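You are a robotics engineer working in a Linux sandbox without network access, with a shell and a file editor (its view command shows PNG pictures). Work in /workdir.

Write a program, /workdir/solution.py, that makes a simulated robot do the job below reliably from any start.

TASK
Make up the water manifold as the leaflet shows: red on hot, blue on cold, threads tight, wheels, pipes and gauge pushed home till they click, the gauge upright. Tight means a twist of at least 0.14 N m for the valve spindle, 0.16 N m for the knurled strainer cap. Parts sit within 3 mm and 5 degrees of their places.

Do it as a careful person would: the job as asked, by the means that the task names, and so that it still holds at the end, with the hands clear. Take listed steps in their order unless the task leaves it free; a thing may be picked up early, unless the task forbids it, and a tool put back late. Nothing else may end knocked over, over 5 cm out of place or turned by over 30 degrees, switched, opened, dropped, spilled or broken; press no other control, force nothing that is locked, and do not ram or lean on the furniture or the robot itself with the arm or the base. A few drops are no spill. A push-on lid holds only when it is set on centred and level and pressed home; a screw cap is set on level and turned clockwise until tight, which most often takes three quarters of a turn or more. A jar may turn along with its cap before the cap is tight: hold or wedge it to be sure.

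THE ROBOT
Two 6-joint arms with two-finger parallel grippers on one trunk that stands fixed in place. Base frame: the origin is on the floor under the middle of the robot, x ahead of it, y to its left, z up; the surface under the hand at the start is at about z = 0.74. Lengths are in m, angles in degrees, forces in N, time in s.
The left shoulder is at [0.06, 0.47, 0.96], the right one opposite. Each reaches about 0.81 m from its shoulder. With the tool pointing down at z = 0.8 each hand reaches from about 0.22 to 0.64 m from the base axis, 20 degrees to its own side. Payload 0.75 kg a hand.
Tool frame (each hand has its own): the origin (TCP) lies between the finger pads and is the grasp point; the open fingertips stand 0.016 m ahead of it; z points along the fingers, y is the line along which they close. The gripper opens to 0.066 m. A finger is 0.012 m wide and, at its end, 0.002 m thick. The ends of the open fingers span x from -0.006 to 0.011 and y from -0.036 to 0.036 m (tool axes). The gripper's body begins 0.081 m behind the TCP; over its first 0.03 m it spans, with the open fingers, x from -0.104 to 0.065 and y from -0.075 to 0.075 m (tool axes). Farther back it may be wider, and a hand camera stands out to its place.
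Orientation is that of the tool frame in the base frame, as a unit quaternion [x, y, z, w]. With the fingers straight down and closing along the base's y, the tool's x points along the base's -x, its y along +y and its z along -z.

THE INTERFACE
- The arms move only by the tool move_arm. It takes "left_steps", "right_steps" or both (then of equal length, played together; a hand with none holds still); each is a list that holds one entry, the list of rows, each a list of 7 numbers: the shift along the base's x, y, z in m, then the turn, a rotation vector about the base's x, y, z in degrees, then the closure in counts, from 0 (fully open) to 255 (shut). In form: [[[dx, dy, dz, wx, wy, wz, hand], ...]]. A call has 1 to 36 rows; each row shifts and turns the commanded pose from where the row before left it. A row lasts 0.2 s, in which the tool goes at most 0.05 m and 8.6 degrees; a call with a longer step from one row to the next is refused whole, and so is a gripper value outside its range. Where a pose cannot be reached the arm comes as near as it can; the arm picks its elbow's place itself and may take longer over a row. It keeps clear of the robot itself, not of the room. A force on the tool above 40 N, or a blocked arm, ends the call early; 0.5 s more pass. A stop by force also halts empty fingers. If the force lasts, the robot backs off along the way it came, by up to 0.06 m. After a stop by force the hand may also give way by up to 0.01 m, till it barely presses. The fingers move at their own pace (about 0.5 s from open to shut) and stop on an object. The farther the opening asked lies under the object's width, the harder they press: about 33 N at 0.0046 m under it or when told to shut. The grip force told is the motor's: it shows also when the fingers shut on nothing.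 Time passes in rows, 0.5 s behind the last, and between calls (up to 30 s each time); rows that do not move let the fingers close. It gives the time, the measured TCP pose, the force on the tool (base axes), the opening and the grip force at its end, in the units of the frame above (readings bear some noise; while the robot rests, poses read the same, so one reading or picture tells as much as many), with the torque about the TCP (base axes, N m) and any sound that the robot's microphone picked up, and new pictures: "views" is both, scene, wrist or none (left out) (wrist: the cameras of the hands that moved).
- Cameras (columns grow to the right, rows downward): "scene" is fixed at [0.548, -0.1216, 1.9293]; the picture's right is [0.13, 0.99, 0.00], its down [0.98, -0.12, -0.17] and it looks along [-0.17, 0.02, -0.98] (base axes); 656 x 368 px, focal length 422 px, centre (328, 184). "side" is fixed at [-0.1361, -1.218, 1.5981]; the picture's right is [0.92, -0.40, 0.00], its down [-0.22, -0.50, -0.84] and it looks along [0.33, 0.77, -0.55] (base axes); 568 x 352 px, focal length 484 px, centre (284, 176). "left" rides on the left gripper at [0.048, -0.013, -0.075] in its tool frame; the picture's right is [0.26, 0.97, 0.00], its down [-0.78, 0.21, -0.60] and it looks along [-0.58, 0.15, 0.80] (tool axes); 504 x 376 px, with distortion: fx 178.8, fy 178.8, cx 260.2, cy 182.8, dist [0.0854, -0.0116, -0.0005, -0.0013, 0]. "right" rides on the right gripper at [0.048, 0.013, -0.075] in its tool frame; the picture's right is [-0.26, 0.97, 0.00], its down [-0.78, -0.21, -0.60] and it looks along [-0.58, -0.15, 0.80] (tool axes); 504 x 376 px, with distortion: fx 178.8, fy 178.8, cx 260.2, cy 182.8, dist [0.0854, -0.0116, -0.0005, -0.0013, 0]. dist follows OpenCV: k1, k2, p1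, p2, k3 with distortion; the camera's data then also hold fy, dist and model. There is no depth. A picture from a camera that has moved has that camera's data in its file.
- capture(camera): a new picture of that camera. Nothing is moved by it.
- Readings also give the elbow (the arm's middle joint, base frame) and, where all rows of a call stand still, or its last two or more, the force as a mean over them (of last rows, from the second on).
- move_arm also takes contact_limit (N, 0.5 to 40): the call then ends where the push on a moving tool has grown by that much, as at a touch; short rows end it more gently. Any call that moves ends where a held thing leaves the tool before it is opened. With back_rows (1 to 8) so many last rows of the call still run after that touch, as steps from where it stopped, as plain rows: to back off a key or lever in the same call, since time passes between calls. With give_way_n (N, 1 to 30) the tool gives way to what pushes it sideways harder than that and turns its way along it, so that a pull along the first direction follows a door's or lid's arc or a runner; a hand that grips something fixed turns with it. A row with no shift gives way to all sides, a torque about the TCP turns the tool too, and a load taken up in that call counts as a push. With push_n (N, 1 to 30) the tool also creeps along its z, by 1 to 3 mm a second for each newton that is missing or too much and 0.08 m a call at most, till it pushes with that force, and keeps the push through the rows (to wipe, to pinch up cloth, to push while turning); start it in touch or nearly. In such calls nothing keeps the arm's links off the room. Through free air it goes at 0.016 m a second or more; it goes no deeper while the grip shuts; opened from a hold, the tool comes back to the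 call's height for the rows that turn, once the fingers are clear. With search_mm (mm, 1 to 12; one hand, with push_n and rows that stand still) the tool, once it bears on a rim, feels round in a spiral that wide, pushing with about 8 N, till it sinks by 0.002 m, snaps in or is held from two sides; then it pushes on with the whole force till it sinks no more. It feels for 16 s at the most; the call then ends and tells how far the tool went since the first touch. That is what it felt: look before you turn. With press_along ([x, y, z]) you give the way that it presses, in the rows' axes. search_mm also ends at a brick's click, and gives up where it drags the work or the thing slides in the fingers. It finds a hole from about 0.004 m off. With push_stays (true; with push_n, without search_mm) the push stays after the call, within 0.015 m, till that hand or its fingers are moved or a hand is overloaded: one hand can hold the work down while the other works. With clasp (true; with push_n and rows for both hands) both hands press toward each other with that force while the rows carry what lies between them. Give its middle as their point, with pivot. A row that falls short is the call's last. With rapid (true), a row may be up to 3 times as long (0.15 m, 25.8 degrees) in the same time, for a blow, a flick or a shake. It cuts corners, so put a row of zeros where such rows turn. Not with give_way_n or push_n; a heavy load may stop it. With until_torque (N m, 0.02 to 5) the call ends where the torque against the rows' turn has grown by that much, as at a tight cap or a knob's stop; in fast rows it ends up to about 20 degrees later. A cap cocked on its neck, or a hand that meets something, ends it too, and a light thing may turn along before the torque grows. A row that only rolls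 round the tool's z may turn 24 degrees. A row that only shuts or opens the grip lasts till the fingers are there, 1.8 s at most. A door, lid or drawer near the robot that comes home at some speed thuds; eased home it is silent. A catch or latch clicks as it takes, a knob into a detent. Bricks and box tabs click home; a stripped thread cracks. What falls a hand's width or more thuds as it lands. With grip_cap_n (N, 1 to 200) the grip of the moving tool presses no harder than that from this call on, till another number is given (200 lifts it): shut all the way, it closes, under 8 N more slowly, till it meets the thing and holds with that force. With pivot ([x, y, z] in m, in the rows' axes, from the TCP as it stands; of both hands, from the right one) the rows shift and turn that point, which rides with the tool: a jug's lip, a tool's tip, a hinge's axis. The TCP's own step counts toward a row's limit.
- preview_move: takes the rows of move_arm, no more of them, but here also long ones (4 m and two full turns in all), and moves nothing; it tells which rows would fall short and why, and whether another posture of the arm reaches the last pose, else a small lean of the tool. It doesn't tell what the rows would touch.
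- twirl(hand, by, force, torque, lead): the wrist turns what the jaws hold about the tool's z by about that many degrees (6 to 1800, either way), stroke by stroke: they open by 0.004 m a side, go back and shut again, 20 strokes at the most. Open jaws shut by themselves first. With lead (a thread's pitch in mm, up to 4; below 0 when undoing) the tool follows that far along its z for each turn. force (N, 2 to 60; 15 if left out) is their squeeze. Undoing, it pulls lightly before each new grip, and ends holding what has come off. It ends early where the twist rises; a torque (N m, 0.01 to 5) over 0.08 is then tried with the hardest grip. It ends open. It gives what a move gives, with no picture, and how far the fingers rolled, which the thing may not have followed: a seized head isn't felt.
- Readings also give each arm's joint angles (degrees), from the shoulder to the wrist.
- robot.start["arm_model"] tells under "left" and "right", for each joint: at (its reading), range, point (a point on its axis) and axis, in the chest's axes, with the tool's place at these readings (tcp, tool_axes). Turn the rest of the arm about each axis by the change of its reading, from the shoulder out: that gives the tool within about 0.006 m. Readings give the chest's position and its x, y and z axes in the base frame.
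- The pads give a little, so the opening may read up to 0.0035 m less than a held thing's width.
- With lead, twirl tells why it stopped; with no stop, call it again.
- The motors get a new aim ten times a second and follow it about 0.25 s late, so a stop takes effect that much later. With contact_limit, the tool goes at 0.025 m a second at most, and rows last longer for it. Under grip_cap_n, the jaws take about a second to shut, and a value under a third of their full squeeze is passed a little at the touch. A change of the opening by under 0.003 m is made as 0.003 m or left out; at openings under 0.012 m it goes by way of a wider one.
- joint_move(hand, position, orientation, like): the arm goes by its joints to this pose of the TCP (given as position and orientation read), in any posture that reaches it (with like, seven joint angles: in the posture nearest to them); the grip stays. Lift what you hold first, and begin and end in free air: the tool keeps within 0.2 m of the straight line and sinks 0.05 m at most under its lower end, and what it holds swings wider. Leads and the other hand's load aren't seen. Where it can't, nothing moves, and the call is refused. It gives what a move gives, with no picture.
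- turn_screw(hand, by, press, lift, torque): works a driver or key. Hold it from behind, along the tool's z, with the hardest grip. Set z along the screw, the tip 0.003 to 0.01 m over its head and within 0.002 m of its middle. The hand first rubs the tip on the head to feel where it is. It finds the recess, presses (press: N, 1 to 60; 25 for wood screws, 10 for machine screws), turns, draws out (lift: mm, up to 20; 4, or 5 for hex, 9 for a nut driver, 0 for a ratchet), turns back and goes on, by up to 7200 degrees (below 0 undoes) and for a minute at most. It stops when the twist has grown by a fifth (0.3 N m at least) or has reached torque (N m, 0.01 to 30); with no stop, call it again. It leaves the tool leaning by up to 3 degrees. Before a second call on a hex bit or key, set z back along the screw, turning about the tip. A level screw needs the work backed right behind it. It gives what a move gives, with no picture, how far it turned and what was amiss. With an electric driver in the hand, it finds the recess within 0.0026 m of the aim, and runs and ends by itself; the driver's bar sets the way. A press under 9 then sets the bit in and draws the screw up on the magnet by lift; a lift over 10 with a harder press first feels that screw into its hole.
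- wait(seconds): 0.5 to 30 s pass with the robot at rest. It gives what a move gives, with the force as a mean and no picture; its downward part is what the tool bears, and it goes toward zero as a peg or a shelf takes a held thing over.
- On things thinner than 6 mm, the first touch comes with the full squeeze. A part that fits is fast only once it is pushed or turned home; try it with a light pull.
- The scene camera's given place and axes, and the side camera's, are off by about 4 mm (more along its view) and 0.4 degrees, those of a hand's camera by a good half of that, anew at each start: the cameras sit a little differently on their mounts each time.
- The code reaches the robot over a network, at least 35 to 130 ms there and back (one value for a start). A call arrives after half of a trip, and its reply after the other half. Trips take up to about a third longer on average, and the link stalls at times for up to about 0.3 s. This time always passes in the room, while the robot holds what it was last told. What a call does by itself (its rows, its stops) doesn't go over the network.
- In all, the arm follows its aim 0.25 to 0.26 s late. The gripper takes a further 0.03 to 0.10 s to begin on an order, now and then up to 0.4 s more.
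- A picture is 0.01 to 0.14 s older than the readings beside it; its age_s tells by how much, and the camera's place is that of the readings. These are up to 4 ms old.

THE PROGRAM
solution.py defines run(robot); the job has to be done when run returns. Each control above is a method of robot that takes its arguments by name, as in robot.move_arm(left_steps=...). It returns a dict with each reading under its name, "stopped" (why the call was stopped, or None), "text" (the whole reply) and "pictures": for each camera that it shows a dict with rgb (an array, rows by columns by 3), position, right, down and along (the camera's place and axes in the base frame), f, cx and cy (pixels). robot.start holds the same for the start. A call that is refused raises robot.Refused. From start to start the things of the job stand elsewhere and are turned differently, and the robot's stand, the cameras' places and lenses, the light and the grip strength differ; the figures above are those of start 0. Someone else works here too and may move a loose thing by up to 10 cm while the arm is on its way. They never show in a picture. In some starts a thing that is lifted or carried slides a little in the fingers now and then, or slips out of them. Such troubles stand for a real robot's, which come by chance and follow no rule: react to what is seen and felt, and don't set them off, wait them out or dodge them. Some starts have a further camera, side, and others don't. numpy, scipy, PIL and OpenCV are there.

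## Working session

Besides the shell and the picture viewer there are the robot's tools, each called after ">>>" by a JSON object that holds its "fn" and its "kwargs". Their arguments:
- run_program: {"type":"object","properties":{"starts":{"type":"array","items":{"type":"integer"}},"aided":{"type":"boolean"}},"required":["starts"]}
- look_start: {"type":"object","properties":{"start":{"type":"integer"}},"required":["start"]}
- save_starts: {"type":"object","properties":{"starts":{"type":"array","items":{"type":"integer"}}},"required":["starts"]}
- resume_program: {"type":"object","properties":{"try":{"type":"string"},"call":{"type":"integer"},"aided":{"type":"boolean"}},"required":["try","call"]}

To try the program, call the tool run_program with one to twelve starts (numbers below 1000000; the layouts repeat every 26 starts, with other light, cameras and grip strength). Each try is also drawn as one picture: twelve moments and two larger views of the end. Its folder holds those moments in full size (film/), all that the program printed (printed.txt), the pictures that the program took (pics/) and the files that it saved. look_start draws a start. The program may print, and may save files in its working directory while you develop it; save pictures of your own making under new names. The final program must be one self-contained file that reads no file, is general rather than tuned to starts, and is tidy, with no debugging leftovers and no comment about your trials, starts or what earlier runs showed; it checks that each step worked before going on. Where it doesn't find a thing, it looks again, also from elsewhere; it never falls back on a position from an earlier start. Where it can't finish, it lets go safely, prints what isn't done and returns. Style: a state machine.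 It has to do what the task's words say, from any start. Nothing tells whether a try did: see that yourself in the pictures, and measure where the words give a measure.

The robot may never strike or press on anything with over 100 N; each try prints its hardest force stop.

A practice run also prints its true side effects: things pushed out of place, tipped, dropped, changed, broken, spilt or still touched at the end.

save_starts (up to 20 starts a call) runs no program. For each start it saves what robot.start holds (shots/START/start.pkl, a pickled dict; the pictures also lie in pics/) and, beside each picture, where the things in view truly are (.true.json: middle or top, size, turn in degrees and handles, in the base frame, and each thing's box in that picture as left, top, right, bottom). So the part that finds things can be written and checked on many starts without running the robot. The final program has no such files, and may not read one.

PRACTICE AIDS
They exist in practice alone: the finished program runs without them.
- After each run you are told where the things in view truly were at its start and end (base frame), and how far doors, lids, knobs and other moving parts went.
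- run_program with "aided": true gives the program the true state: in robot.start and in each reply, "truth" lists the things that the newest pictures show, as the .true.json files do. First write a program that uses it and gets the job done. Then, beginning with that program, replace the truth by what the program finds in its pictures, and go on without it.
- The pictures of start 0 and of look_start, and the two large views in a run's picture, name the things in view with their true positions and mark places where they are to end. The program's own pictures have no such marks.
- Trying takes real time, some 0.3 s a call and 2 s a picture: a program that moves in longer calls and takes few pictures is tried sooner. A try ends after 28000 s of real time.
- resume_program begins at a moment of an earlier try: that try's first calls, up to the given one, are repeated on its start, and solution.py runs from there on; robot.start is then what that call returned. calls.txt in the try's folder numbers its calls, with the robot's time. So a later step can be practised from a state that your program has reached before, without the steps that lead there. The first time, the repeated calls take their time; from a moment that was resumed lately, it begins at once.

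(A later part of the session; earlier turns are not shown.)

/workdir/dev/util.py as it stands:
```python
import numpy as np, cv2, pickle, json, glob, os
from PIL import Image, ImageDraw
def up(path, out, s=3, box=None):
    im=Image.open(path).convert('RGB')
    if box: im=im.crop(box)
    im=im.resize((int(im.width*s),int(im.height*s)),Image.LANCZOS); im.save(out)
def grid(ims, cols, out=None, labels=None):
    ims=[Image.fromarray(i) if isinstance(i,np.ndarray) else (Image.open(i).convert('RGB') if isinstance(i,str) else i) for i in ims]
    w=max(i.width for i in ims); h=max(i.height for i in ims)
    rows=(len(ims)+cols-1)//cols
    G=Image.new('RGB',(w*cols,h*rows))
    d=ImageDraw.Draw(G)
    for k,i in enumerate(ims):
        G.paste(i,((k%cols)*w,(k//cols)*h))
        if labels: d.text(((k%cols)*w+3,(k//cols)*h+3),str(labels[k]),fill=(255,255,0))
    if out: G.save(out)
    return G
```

```bash
cd /workdir/runs/004_start0; ls . pics film; cut -c1-420 printed.txt | head -70; head -20 calls.txt | cut -c1-200
```

```text
.:
calls.txt
film
film.png
log.pkl
pics
printed.txt
solution.py

film:
00_0s.png
01_6s.png
02_11s.png
03_17s.png
04_22s.png
05_28s.png
06_28s.png
07_34s.png
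08_40s.png
09_46s.png
10_50s.png
11_50s.png

pics:
000_left.json
000_left.png
000_right.json
000_right.png
000_scene.json
000_scene.png
000_side.json
000_side.png
002_right.json
002_right.png
008_right.json
008_right.png
011_right.json
011_right.png
013_right.json
013_right.png
015_right.json
015_right.png
018_right.json
018_right.png
020_right.json
020_right.png
022_right.json
022_right.png
025_right.json
025_right.png
027_right.json
027_right.png
029_right.json
029_right.png
032_right.json
032_right.png
034_right.json
034_right.png
036_right.json
036_right.png
038_right.json
038_right.png
041_right.json
041_right.png
043_right.json
043_right.png
045_right.json
045_right.png
048_right.json
048_right.png
051_right.json
051_right.png
055_right.json
055_right.png
057_scene.json
057_scene.png
/workdir/runs/004_start0 True 3.13.15 (main, Aug  5 2026, 12:25:43) [GCC 15.3.0]
dict_keys(['stopped', 'text', 't', 'left_position', 'left_orientation', 'left_ft_force', 'left_ft_torque', 'left_opening', 'left_grasp_force', 'left_joint angles', 'left_elbow', 'right_position', 'right_orientation', 'right_ft_force', 'right_ft_torque', 'right_opening', 'right_grasp_force', 'right_joint angles', 'right_elbow', 'chest position', 'chest axes', 'truth', 'pictures', 'arm_model'])
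[{'name': 'mesh strainer', 'centre': [0.333, -0.505, 0.787], 'size': [0.023, 0.023, 0.055], 'yaw': -75.0, 'tilt': 0, 'foot_top_z': [0.76, 0.815]}, {'name': 'valve spindle', 'centre': [0.387, -0.593, 0.752], 'size': [0.028, 0.024, 0.046], 'yaw': -112.0, 'tilt': 90, 'foot_top_z': [0.74, 0.764]}, {'name': 'red handwheel', 'centre': [0.399, 0.068, 0.751], 'size': [0.038, 0.038, 0.022], 'yaw': 72.0, 'tilt': 0, 'foot_top_z
go [0.3  0.42 1.  ] err mm [ 0.3 -1.   2. ] deg [-0.23  0.46  0.  ] None [9.6, -3.6, 2.7] [11.7, -20.0, 0.0, 121.6, 0.4, 78.8, 11.5] t 2.8 real 1.95
go [ 0.42 -0.14  1.  ] err mm [-3.7  0.7  2.2] deg [ 0.23 -0.11 -0.23] None [-10.9, -9.6, -5.8] [42.8, 26.1, 0.0, 64.1, 0.1, 89.6, 42.9] t 4.6 real 1.55
t: 4.6
left_position: [0.3, 0.4191, 1.0018]
left_orientation: [0.0, 1.0, -0.002, -0.004]
left_ft_force: [7.0, -2.2, 0.9]
left_mean force: [8.53, -2.6, 2.22]
left_ft_torque: [0.13, 0.13, 0.0]
left_opening: 0.066
left_grasp_force: 0.3
left_joint angles: [11.6, -20.0, 0.0, 121.7, 0.4, 78.8, 11.5]
left_elbow: [0.0139, 0.4789, 1.262]
right_position: [0.4163, -0.1393, 1.0022]
right_orientation: [0.002, 1.0, 0.002, 0.001]
right_ft_force: [-10.9, -9.6, -5.8]
right_mean force: [-10.13, -9.85, -4.58]
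right_ft_torque: [0.19, -0.16, -0.01]
right_opening: 0.066
right_grasp_force: 0.1
right_joint angles: [42.8, 26.1, 0.0, 64.1, 0.1, 89.6, 42.9]
right_elbow: [0.1959, -0.344, 1.203]
right joints allow a turn about the tool's z of: [130.0, -210.0]
chest position: [-0.0, 0.0001, 0.9599]
chest axes: [[1.0, 0.0, 0.0], [0.0, 1.0, 0.0], [0.0, 0.0, 1.0]]
dict_keys(['stopped', 'text', 't', 'left_position', 'left_orientation', 'left_ft_force', 'left_mean force', 'left_ft_torque', 'left_opening', 'left_grasp_force', 'left_joint angles', 'left_elbow', 'right_position', 'right_orientation', 'right_ft_force', 'right_mean force', 'right_ft_torque', 'right_opening', 'right_grasp_force', 'right_joint angles', 'right_elbow', "right joints allow a turn about the tool's z of", '
[{'name': 'mesh strainer', 'centre': [0.333, -0.505, 0.787], 'size': [0.023, 0.023, 0.055], 'yaw': -75.0, 'tilt': 0, 'foot_top_z': [0.76, 0.815]}, {'name': 'valve spindle', 'centre': [0.387, -0.593, 0.752], 'size': [0.028, 0.024, 0.046], 'yaw': -112.0, 'tilt': 90, 'foot_top_z': [0.74, 0.764]}, {'name': 'red handwheel', 'centre': [0.399, 0.068, 0.751], 'size': [0.038, 0.038, 0.022], 'yaw': 72.0, 'tilt': 0, 'foot_top_z
go [ 0.42 -0.14  1.  ] err mm [-3.5  0.8  2.3] deg [ 0.34 -0.11 -0.23] None [-9.5, -9.3, -3.2] [42.8, 26.1, 0.0, 64.1, 0.1, 89.6, 42.9] t 5.8 real 0.82
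go [ 0.42 -0.14  1.  ] err mm [-3.3  0.8  2.4] deg [ 0.34 -0.11 -0.23] None [-9.8, -8.0, -2.9] [42.8, 26.1, 0.0, 64.0, 0.1, 89.6, 42.9] t 7.0 real 0.98
go [ 0.42 -0.14  1.  ] err mm [-3.   0.8  2.6] deg [ 0.34 -0.23 -0.23] None [-8.7, -6.8, -2.9] [42.8, 26.2, 0.0, 64.0, 0.1, 89.6, 42.9] t 8.1 real 0.85
go [0.55 0.   0.98] err mm [-61.  -64.9   8.6] deg [ 0.25  9.09 -0.07] None [-6.3, -6.3, -0.7] [45.9, 55.5, 0.0, 14.3, -7.7, 102.3, 43.8] t 9.5 real 1.09
capture 0.6161174774169922 ['stopped', 'text', 'taken', 'truth', 'pictures']
go [0.57 0.   0.9 ] err mm [-64.5 -65.6  -9.9] deg [-1.   10.02  0.41] None [16.2, 15.7, 2.0] [44.8, 54.5, 0.0, 35.2, -7.7, 83.8, 44.7] t 11.2 real 1.28
capture 0.73421311378479 ['stopped', 'text', 'taken', 'truth', 'pictures']
go [ 0.55 -0.1   0.98] err mm [-59.2 -62.6  -6.1] deg [-0.57 10.13 -0.1 ] None [14.7, 10.6, 1.6] [37.9, 30.5, 0.0, 62.8, -6.6, 79.3, 38.6] t 13.5 real 1.84
capture 0.5540075302124023 ['stopped', 'text', 'taken', 'truth', 'pictures']
go [ 0.57 -0.1   0.9 ] err mm [-60.9 -64.7  13.8] deg [0.92 8.52 0.05] None [1.4, 2.0, 4.4] [36.5, 33.8, 0.0, 69.0, -6.6, 67.6, 38.5] t 15.2 real 1.17
capture 0.5110299587249756 ['stopped', 'text', 'taken', 'truth', 'pictures']
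go [ 0.55 -0.2   0.98] err mm [-58.4 -63.8  -4. ] deg [-0.02 10.02  0.11] None [11.9, 6.2, 0.4] [27.5, 18.6, 0.0, 81.5, -4.8, 71.1, 28.5] t 17.3 real 1.54
capture 0.8060429096221924 ['stopped', 'text', 'taken', 'truth', 'pictures']
go [ 0.57 -0.2   0.9 ] err mm [-61.3 -63.2  13.2] deg [1.02 8.64 0.18] None [0.7, 1.5, 4.6] [26.4, 23.6, 0.0, 86.3, -4.9, 59.6, 28.4] t 19.0 real 1.26
capture 0.5121512413024902 ['stopped', 'text', 'taken', 'truth', 'pictures']
go [ 0.47 -0.25  0.88] err mm [-60.8 -64.2   1. ] deg [ 0.11  9.64 -0.11] None [10.3, 4.5, -3.3] [22.1, 18.6, 0.0, 100.9, 4.0, 69.5, 20.5] t 20.9 real 1.45
capture 0.5918641090393066 ['stopped', 'text', 'taken', 'truth', 'pictures']
go [ 0.49 -0.25  0.85] err mm [-65.2 -65.4  11.7] deg [0.46 8.95 0.  ] None [-9.2, -3.4, 1.6] [21.1, 22.2, 0.0, 99.2, 4.0, 66.9, 19.3] t 22.4 real 1.16
capture 0.5894148349761963 ['stopped', 'text', 'taken', 'truth', 'pictures']
go [ 0.47 -0.15  0.88] err mm [-60.9 -67.7  10.6] deg [0.46 8.38 0.  ] None [-10.8, -7.1, -0.3] [33.5, 24.6, 0.0, 89.0, 5.3, 73.3, 31.6] t 24.2 real 1.41
capture 0.5004141330718994 ['stopped', 'text', 'taken', 'truth', 'pictures']
go [ 0.49 -0.15  0.85] err mm [-64.5 -67.   10.6] deg [0.34 8.95 0.  ] None [-9.3, -5.2, 1.2] [32.4, 29.8, 0.0, 86.5, 5.3, 71.2, 30.4] t 25.7 real 1.05
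capture 0.5046074390411377 ['stopped', 'text', 'taken', 'truth', 'pictures']
go [ 0.47 -0.05  0.88] err mm [-60.6 -66.7   9.5] deg [0.34 8.49 0.  ] None [-10.5, -11.2, -1.2] [42.9, 36.8, 0.0, 68.1, 6.1, 81.1, 41.6] t 27.6 real 1.31
capture 0.6643509864807129 ['stopped', 'text', 'taken', 'truth', 'pictures']
go [ 0.49 -0.05  0.85] err mm [-64.  -66.9  10.3] deg [ 0.11  8.95 -0.23] None [-10.2, -9.0, 1.1] [41.6, 41.7, 0.0, 65.2, 6.1, 79.9, 40.3] t 29.0 real 1.13
capture 0.46050453186035156 ['stopped', 'text', 'taken', 'truth', 'pictures']
go [0.47 0.05 0.88] err mm [-59.8 -67.6   8.3] deg [ 0.23  8.38 -0.11] None [-11.7, -14.5, -0.6] [49.9, 61.4, 0.0, 22.0, 6.7, 101.9, 51.1] t 30.9 real 1.45
capture 0.5891447067260742 ['stopped', 'text', 'taken', 'truth', 'pictures']
go [0.49 0.05 0.85] err mm [-73.  -67.4  23.2] deg [ 0.11  8.49 -0.23] None [-8.5, -9.0, 0.7] [49.5, 65.4, 0.0, 17.0, 6.7, 103.0, 50.8] t 32.0 real 0.68
capture 0.45566725730895996 ['stopped', 'text', 'taken', 'truth', 'pictures']
go [0.4  0.05 0.82] err mm [-72.  -73.    7.4] deg [-1.56  9.23 -0.01] None [5.3, 12.8, -4.0] [68.1, 37.5, 0.0, 83.5, -30.4, 54.3, 84.6] t 34.1 real 1.69
capture 0.7416229248046875 ['stopped', 'text', 'taken', 'truth', 'pictures']
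go [ 0.4  -0.05  0.82] err mm [-72.8 -68.3  13.9] deg [-1.12  9.35  0.13] None [4.5, 11.1, -4.3] [63.0, 23.2, 0.0, 108.2, -35.3, 42.8, 87.5] t 36.0 real 1.32
capture 0.47960615158081055 ['stopped', 'text', 'taken', 'truth', 'pictures']
go [ 0.4  -0.15  0.82] err mm [-72.6 -70.4  18.1] deg [-0.36  9.35  0.01] None [4.8, 7.8, -4.0] [54.2, 10.3, 0.0, 128.7, -41.4, 32.5, 87.8] t 37.9 real 1.41
capture 0.49179553985595703 ['stopped', 'text', 'taken', 'truth', 'pictures']
go [ 0.4  -0.25  0.82] err mm [-73.4 -68.2  24.4] deg [0.11 9.35 0.03] None [6.5, 6.5, -4.5] [40.1, -1.5, 0.0, 143.7, -43.8, 23.6, 78.4] t 39.8 real 1.40
capture 0.6859614849090576 ['stopped', 'text', 'taken', 'truth', 'pictures']
go [ 0.4  -0.25  0.9 ] err mm [-75.3 -67.1  28.3] deg [ 1.03  8.49 -0.23] None [-8.6, -3.8, -2.1] [26.9, 0.4, 0.0, 116.1, 5.0, 70.8, 25.0] t 41.9 real 1.62
go [ 0.333 -0.313  0.8  ] err mm [-72.4 -66.4  30.1] deg [0.46 8.95 0.  ] None [5.8, 3.5, -0.2] [21.1, -0.1, 0.0, 141.0, 4.9, 47.4, 17.4] t 43.9 real 1.50
1 2.8 s move_arm
2 4.6 s move_arm
3 5.8 s move_arm
4 7.0 s move_arm
5 8.1 s move_arm
6 9.5 s move_arm
7 9.6 s capture
8 11.2 s move_arm
9 11.3 s capture
10 13.5 s move_arm
11 13.6 s capture
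12 15.2 s move_arm
13 15.3 s capture
14 17.3 s move_arm
15 17.4 s capture
16 19.0 s move_arm
17 19.1 s capture
18 20.9 s move_arm
19 21.0 s capture
20 22.4 s move_arm
```

View /workdir/runs/004_start0/film.png

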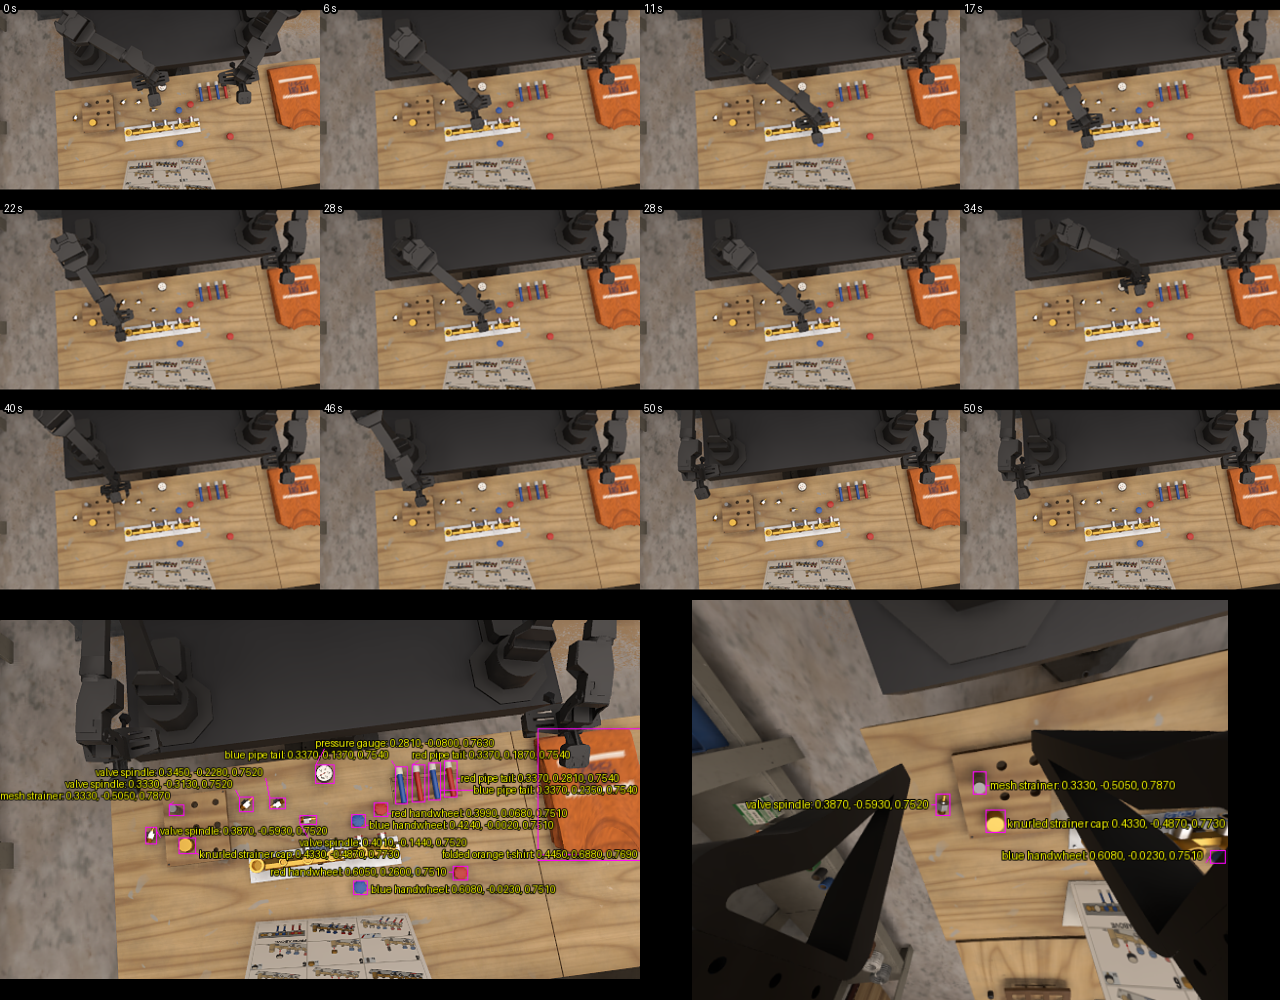

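```bash
cd /workdir/dev; python3 -c "
from util import *
d='../runs/004_start0/pics/'
fs=sorted(glob.glob(d+'*_right.png'))[2:]
grid(fs,5,'../v/a.png',[os.path.basename(f) for f in fs])
"
```

```text
(no output)
```

View /workdir/v/a.png

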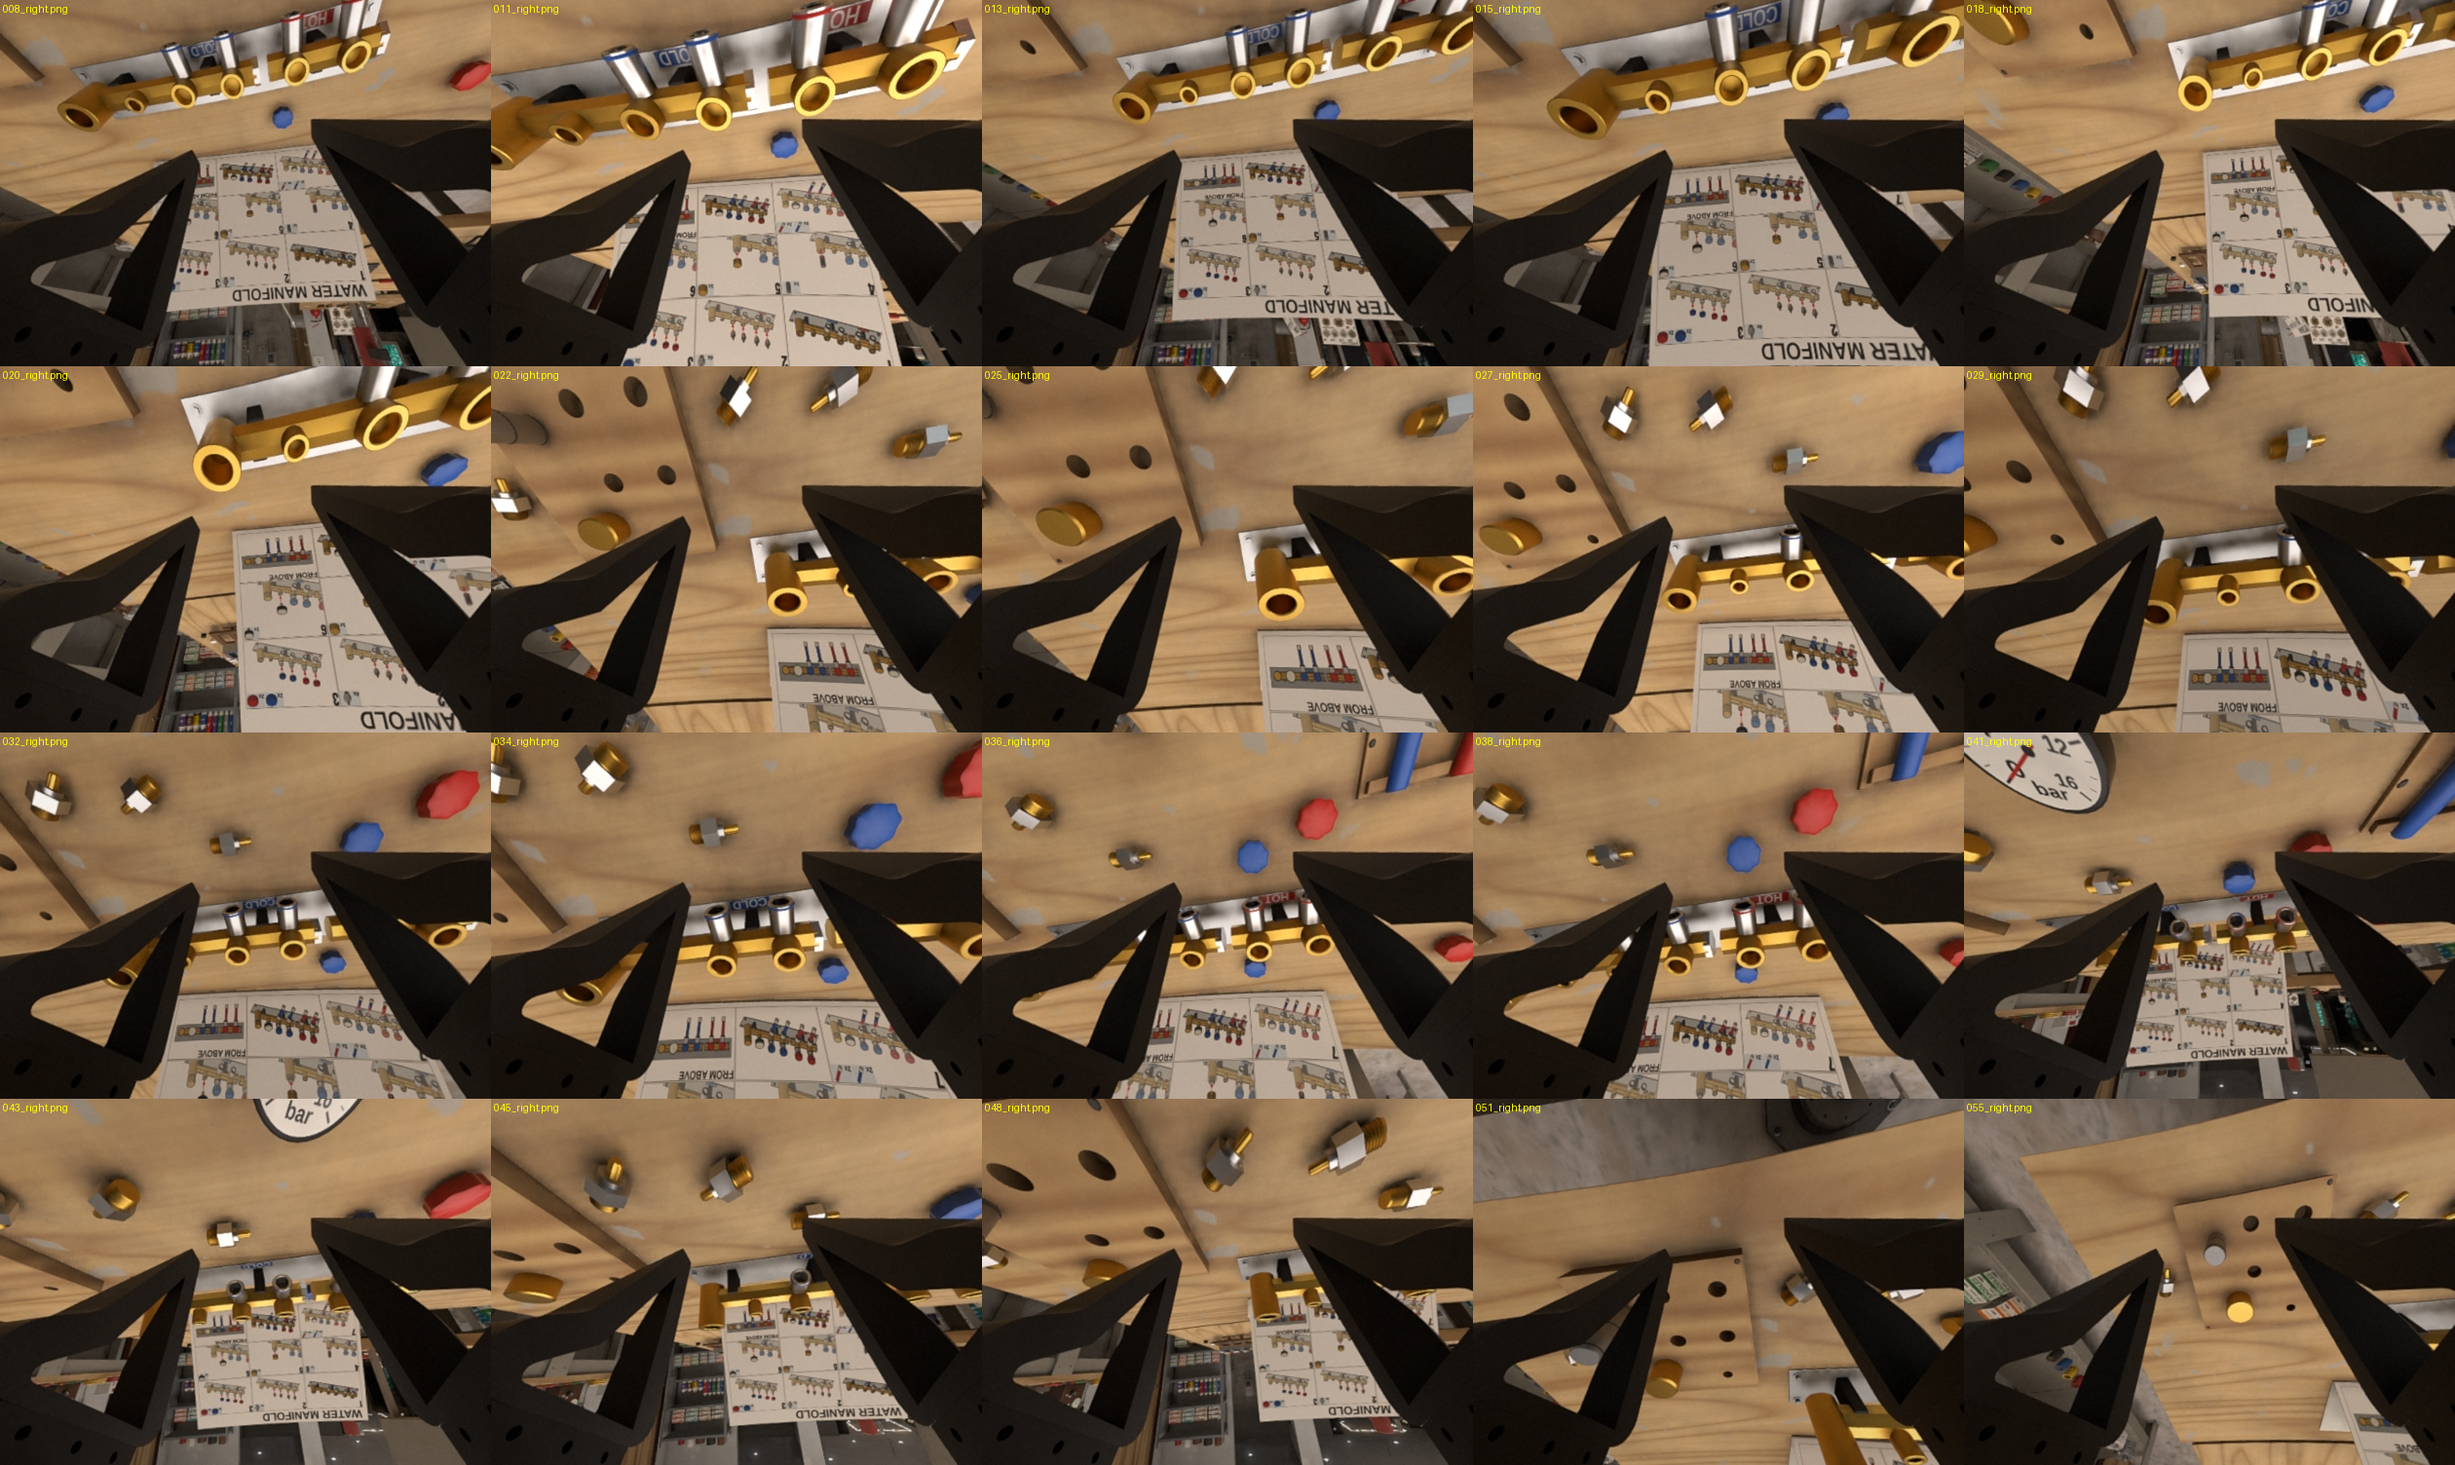

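```bash
cd /workdir/dev; cat >> util.py <<'E'
def project(cam,P):
    P=np.asarray(P,float)
    d=P-np.array(cam['position'])
    x=d@np.array(cam['right']); y=d@np.array(cam['down']); z=d@np.array(cam['along'])
    x=x/z; y=y/z
    if 'dist' in cam:
        k1,k2,p1,p2,k3=cam['dist']; r2=x*x+y*y; g=1+k1*r2+k2*r2*r2+k3*r2**3
        x,y=x*g+2*p1*x*y+p2*(r2+2*x*x), y*g+p1*(r2+2*y*y)+2*p2*x*y
    return np.stack([cam['f']*x+cam['cx'],cam.get('fy',cam['f'])*y+cam['cy']],-1)
def ortho(cam,z,x0,x1,y0,y1,res):
    xs=np.arange(x1,x0,-res); ys=np.arange(y1,y0,-res)
    X,Y=np.meshgrid(xs,ys,indexing='ij')
    uv=project(cam,np.stack([X,Y,np.full_like(X,z)],-1)).astype(np.float32)-0.5
    return cv2.remap(cam['rgb'],uv[...,0],uv[...,1],cv2.INTER_CUBIC)
def start(i): return pickle.load(open(f'/workdir/shots/{i}/start.pkl','rb'))
def loadpic(path):
    c=json.load(open(path.replace('.png','.json'))); c={k:(np.array(v) if isinstance(v,list) else v) for k,v in c.items()}
    c['rgb']=np.array(Image.open(path).convert('RGB')); return c
def truth(i):
    th={}
    for f in glob.glob(f'/workdir/shots/{i}/pics/*.true.json'):
        for t in json.load(open(f))['things']:
            th[(t['name'],tuple(t['centre']))]=t
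    return list(th.values())
E
python3 -c "
from util import *
ims=[]
for i in range(26):
    c=start(i)['pictures']['scene']
    o=ortho(c,0.81,0.2,0.8,-0.65,0.55,0.002).copy()
    def px(x,y): return (int((0.55-y)/0.002),int((0.8-x)/0.002))
    for sy in (0.47,-0.47): cv2.circle(o,px(0.06,sy),int(0.597/0.002),(0,255,0),1)
    for x in (0.5,0.6): cv2.line(o,px(x,-0.65),px(x,0.55),(0,255,255),1)
    cv2.line(o,px(0.2,0),px(0.8,0),(0,255,255),1)
    ims.append(o)
grid(ims[:12],3,'../v/a.png',list(range(12)))
grid(ims[12:],3,'../v/b.png',list(range(12,26)))
"
```

```text
(no output)
```

View /workdir/v/a.png

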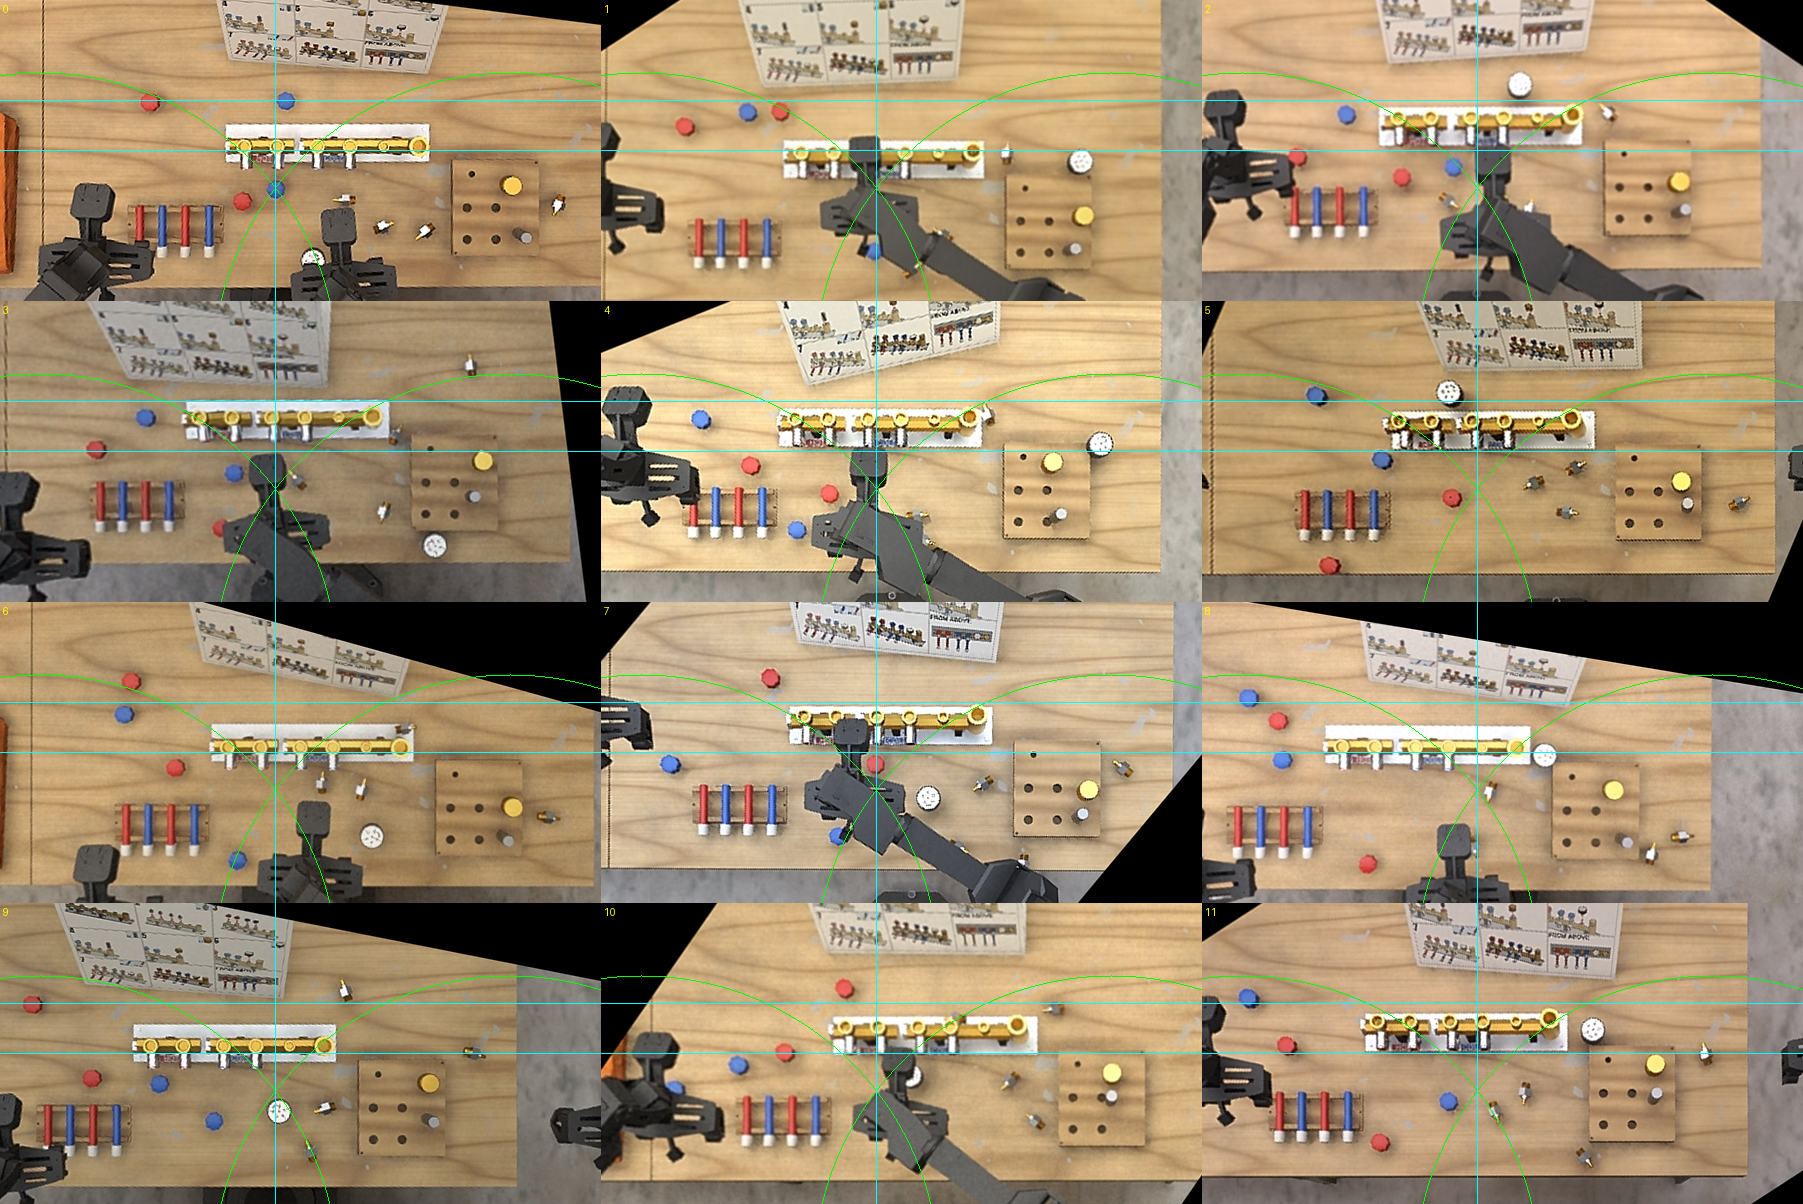

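View /workdir/v/b.png

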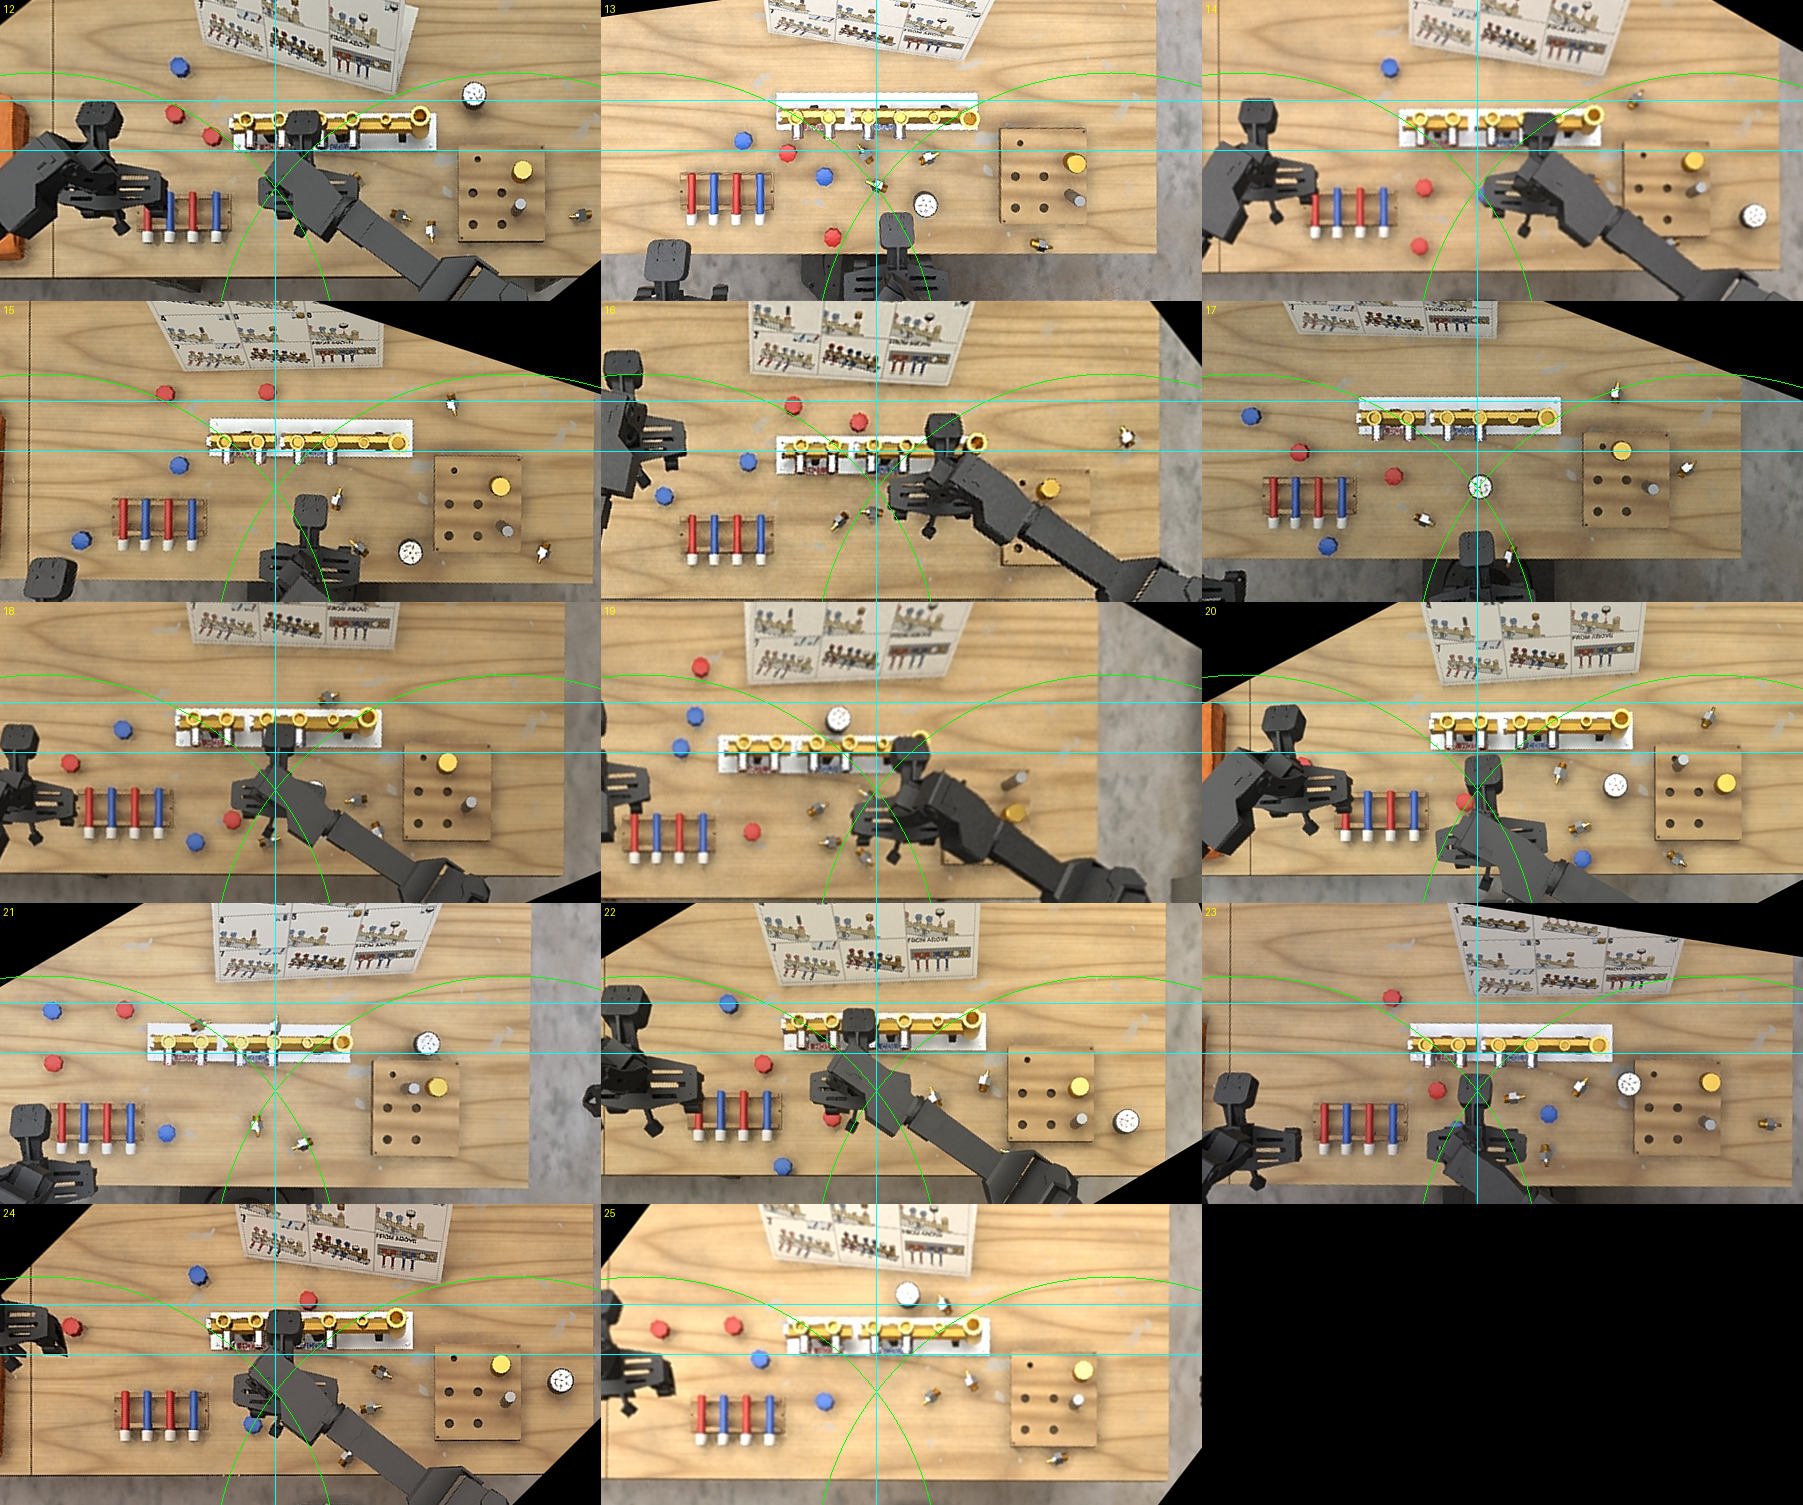

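```bash
cd /workdir/dev; cat > kin.py <<'E'
import numpy as np
from scipy.spatial.transform import Rotation as Rot
SH={'left':np.array([0.06,0.47,0.96]),'right':np.array([0.06,-0.47,0.96])}
SIGN={'left':np.array([-1,1,1,-1,1,-1.]),'right':np.ones(6)}
LO=np.radians([-175,-104,2,-175,-105,-175]); HI=np.radians([175,70,178,175,126,175])
UP=np.array([0.05955,0,0.3]); FORE=0.3; HAND=0.1997
def Rz(a): c,s=np.cos(a),np.sin(a); return np.array([[c,-s,0],[s,c,0],[0,0,1]])
def Ry(a): c,s=np.cos(a),np.sin(a); return np.array([[c,0,s],[0,1,0],[-s,0,c]])
def Rx(a): c,s=np.cos(a),np.sin(a); return np.array([[1,0,0],[0,c,-s],[0,s,c]])
def qof(side,read): return np.radians(np.delete(np.array(read,float),2))*SIGN[side]
def chain(side,q):
    R1=Rz(q[0]); R2=R1@Ry(q[1]); e=SH[side]+R2@UP; R3=R2@Ry(q[2]); w=e+R3[:,2]*FORE
    R4=R3@Rz(q[3]); R5=R4@Ry(q[4]); R6=R5@Rz(q[5]); p=w+R6[:,2]*HAND
    axes=np.array([R1[:,2],R2[:,1],R3[:,1],R4[:,2],R5[:,1],R6[:,2]]); pts=np.array([SH[side],SH[side],e,w,w,w])
    return p,R6,axes,pts
def fk(side,q): return chain(side,q)[:2]
def jac(side,q):
    p,R,a,o=chain(side,q); return np.vstack([np.cross(a,p-o).T,a.T])
def wrap(a): return (a+np.pi)%(2*np.pi)-np.pi
def ik(side,p,R,near=None):
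    w=np.array(p)-R[:,2]*HAND-SH[side]; q1=np.arctan2(w[1],w[0]); r=np.hypot(w[0],w[1]); d=np.hypot(r,w[2])
    L=np.linalg.norm(UP); off=np.arctan2(UP[0],UP[2])
    c=(d*d-L*L-FORE**2)/(2*L*FORE)
    if c>1: return None
    e=np.arccos(c); q2=np.arctan2(r,w[2])-np.arctan2(FORE*np.sin(e),L+FORE*np.cos(e))-off; q3=e+off
    M=(Rz(q1)@Ry(q2+q3)).T@R
    q5=np.arccos(np.clip(M[2,2],-1,1)); q4=np.arctan2(M[1,2],M[0,2]); q6=np.arctan2(M[2,1],-M[2,0])
    sols=[np.array([q1,q2,q3,q4,q5,q6]),np.array([q1,q2,q3,wrap(q4+np.pi),-q5,wrap(q6+np.pi)])]
    sols=[s for s in sols if (s>LO).all() and (s<HI).all()]
    if not sols: return None
    if near is None: near=np.zeros(6)
    return min(sols,key=lambda s:np.abs(s-near)[3:].sum())
def ori(az,lean,roll=0):
    return Rz(np.radians(az))@Ry(np.radians(180-lean))@Rz(np.radians(roll))
def rv(R): return Rot.from_matrix(R).as_rotvec()
def rm(v): return Rot.from_rotvec(v).as_matrix()
E
python3 -c "
from util import *; from kin import *
for i in range(0,26,3):
    s=start(i)
    for side in ('left','right'):
        m=s['arm_model'][side]; q=qof(side,m['at']); p,R=fk(side,q)
        print(side,np.round((p-s[side+'_position'])*1000,2),np.round((p-np.array(m['tcp'])-s['chest position'])*1000,2),np.round(np.degrees(rv(R@np.array(m['tool_axes']))),2),np.round(np.degrees(ik(side,p,R)-q),2))
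"
cat > ../solution.py <<'E'
import sys; sys.path.insert(0,'/workdir/dev')
from kin import *
import pickle, time
class Arm:
    def __init__(s,robot,side,log):
        s.r=robot; s.side=side; s.last=robot.start; s.log=log
        s.q=qof(side,robot.start['arm_model'][side]['at']); s.g=0
    def goq(s,q,views='none',hold=2,**k):
        n=1
        while True:
            P=[fk(s.side,s.q+(q-s.q)*t) for t in np.linspace(0,1,n+1)]
            rows=[list(b[0]-a[0])+list(np.degrees(rv(b[1]@a[1].T)))+[s.g] for a,b in zip(P,P[1:])]
            A=np.array(rows)
            if np.linalg.norm(A[:,:3],axis=1).max()<0.04 and np.linalg.norm(A[:,3:6],axis=1).max()<8 and np.abs(q-s.q).max()/n<0.2: break
            n+=1
        rows+= [[0]*6+[s.g]]*hold
        rows=[[float(x) for x in r] for r in rows]
        while rows:
            s.last=s.r.move_arm(**{s.side+'_steps':[rows[:36]]},views=views if len(rows)<=36 else 'none',**k); rows=rows[36:]
        s.log.append(dict(side=s.side,qc=q,qprev=s.q,r=s.last,g=s.g))
        s.q=q
        qm=qof(s.side,s.last[s.side+'_joint angles'])
        print(s.side,np.round(np.degrees(q)),'err',np.round(np.degrees(qm-q),1),s.last['stopped'],s.last[s.side+'_ft_force'])
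    def go(s,p,R,**k):
        q=ik(s.side,p,R,s.q)
        if q is None or q[2]<np.radians(25): print('unreach',p); return False
        s.goq(q,**k); return True
def run(robot):
    log=[]; rng=np.random.default_rng(0)
    A={k:Arm(robot,k,log) for k in ('left','right')}
    pipes=[t['centre'] for t in robot.start['truth'] if 'pipe' in t['name']]
    mx=pipes[0][0]+0.17; my=min(p[1] for p in pipes)-0.137
    for side,sg in (('left',1),('right',-1)): A[side].go([0.25,0.5*sg,1.02],ori(0,0))
    log.append(dict(side='scene',r=robot.capture(camera='scene')))
    for side,sg in (('right',-1),('left',1)):
        a=A[side]; n=0
        while n<30:
            p=np.array([mx+rng.uniform(-0.08,0.03),my+rng.uniform(-0.28,0.1),rng.uniform(0.86,0.93)])
            R=ori(rng.uniform(-25,60)*-sg,rng.uniform(0,45),rng.uniform(-25,25))
            q=ik(side,p,R,a.q)
            if q is None or q[2]<np.radians(35) or abs(q[3])>1.5 or q[4]<0.25: continue
            a.g=0 if n<6 else (255 if n<20 else 160)
            a.goq(q,views='wrist',hold=3); n+=1
        a.g=0
        if side=='right':
            for p,R in (([0.68,-0.2,0.87],ori(0,35)),([0.7,-0.12,0.87],ori(10,40)),([0.68,-0.25,0.84],ori(10,20))):
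                a.go(p,R,views='wrist')
            a.go([0.5,-0.3,0.95],ori(0,0))
        a.go([0.25,0.5*sg,1.02],ori(0,0))
    pickle.dump(log,open('log.pkl','wb'))
E
```

```text
left [-0.08  0.04  0.01] [-0.08 -0.16  0.11] [ 0.    0.05 -0.05] [ 0. -0.  0.  0. -0.  0.]
right [-0.18  0.23 -0.  ] [-0.08 -0.07  0.1 ] [-0.    0.04  0.05] [-0. -0. -0.  0.  0.  0.]
left [ 0.07 -0.15 -0.12] [-0.03  0.05 -0.02] [ 0.    0.05 -0.05] [ 0.  0. -0.  0.  0.  0.]
right [ 0.01 -0.16 -0.07] [ 0.01 -0.06 -0.07] [0.   0.04 0.04] [ 0.  0. -0.  0.  0.  0.]
left [-0.19 -0.09 -0.16] [0.11 0.11 0.04] [-0.    0.04 -0.04] [ 0.  0.  0. -0. -0.  0.]
right [0.04 0.06 0.09] [0.04 0.16 0.09] [0.01 0.04 0.04] [ 0.  0. -0.  0.  0. -0.]
left [ 0.12  0.02 -0.09] [-0.08 -0.08  0.01] [ 0.01  0.06 -0.05] [-0. -0.  0. -0.  0. -0.]
right [ 0.14 -0.01 -0.09] [-0.06 -0.11  0.01] [0.   0.04 0.04] [ 0.  0.  0.  0. -0.  0.]
left [-0.16 -0.03 -0.02] [-0.06  0.07  0.18] [ 0.    0.05 -0.04] [ 0.  0. -0.  0.  0.  0.]
right [ 0.13  0.12 -0.08] [-0.07  0.02  0.12] [0.   0.05 0.05] [ 0.  0. -0.  0.  0.  0.]
left [-0.36  0.03 -0.08] [-0.06 -0.07  0.02] [-0.    0.05 -0.04] [ 0. -0.  0. -0. -0. -0.]
right [0.03 0.12 0.12] [-0.07 -0.08  0.02] [-0.    0.04  0.05] [ 0. -0. -0.  0.  0.  0.]
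left [-0.2   0.11 -0.01] [-0.2   0.21 -0.01] [-0.    0.05 -0.04] [ 0.  0.  0.  0. -0.  0.]
right [-0.05  0.18  0.23] [-0.15  0.18  0.03] [0.01 0.05 0.05] [ 0. -0.  0. -0.  0.  0.]
left [-0.16  0.04  0.09] [-0.06  0.04  0.19] [-0.    0.04 -0.05] [-0.  0. -0.  0.  0. -0.]
right [0.08 0.25 0.  ] [-0.12  0.05  0.2 ] [0.   0.04 0.05] [-0. -0. -0. -0.  0.  0.]
left [ 0.01 -0.12  0.12] [ 0.01 -0.12  0.32] [-0.    0.04 -0.05] [-0.  0.  0.  0. -0. -0.]
right [-0.18 -0.09 -0.1 ] [ 0.02 -0.09  0.3 ] [0.   0.05 0.05] [ 0.  0.  0. -0. -0.  0.]
```

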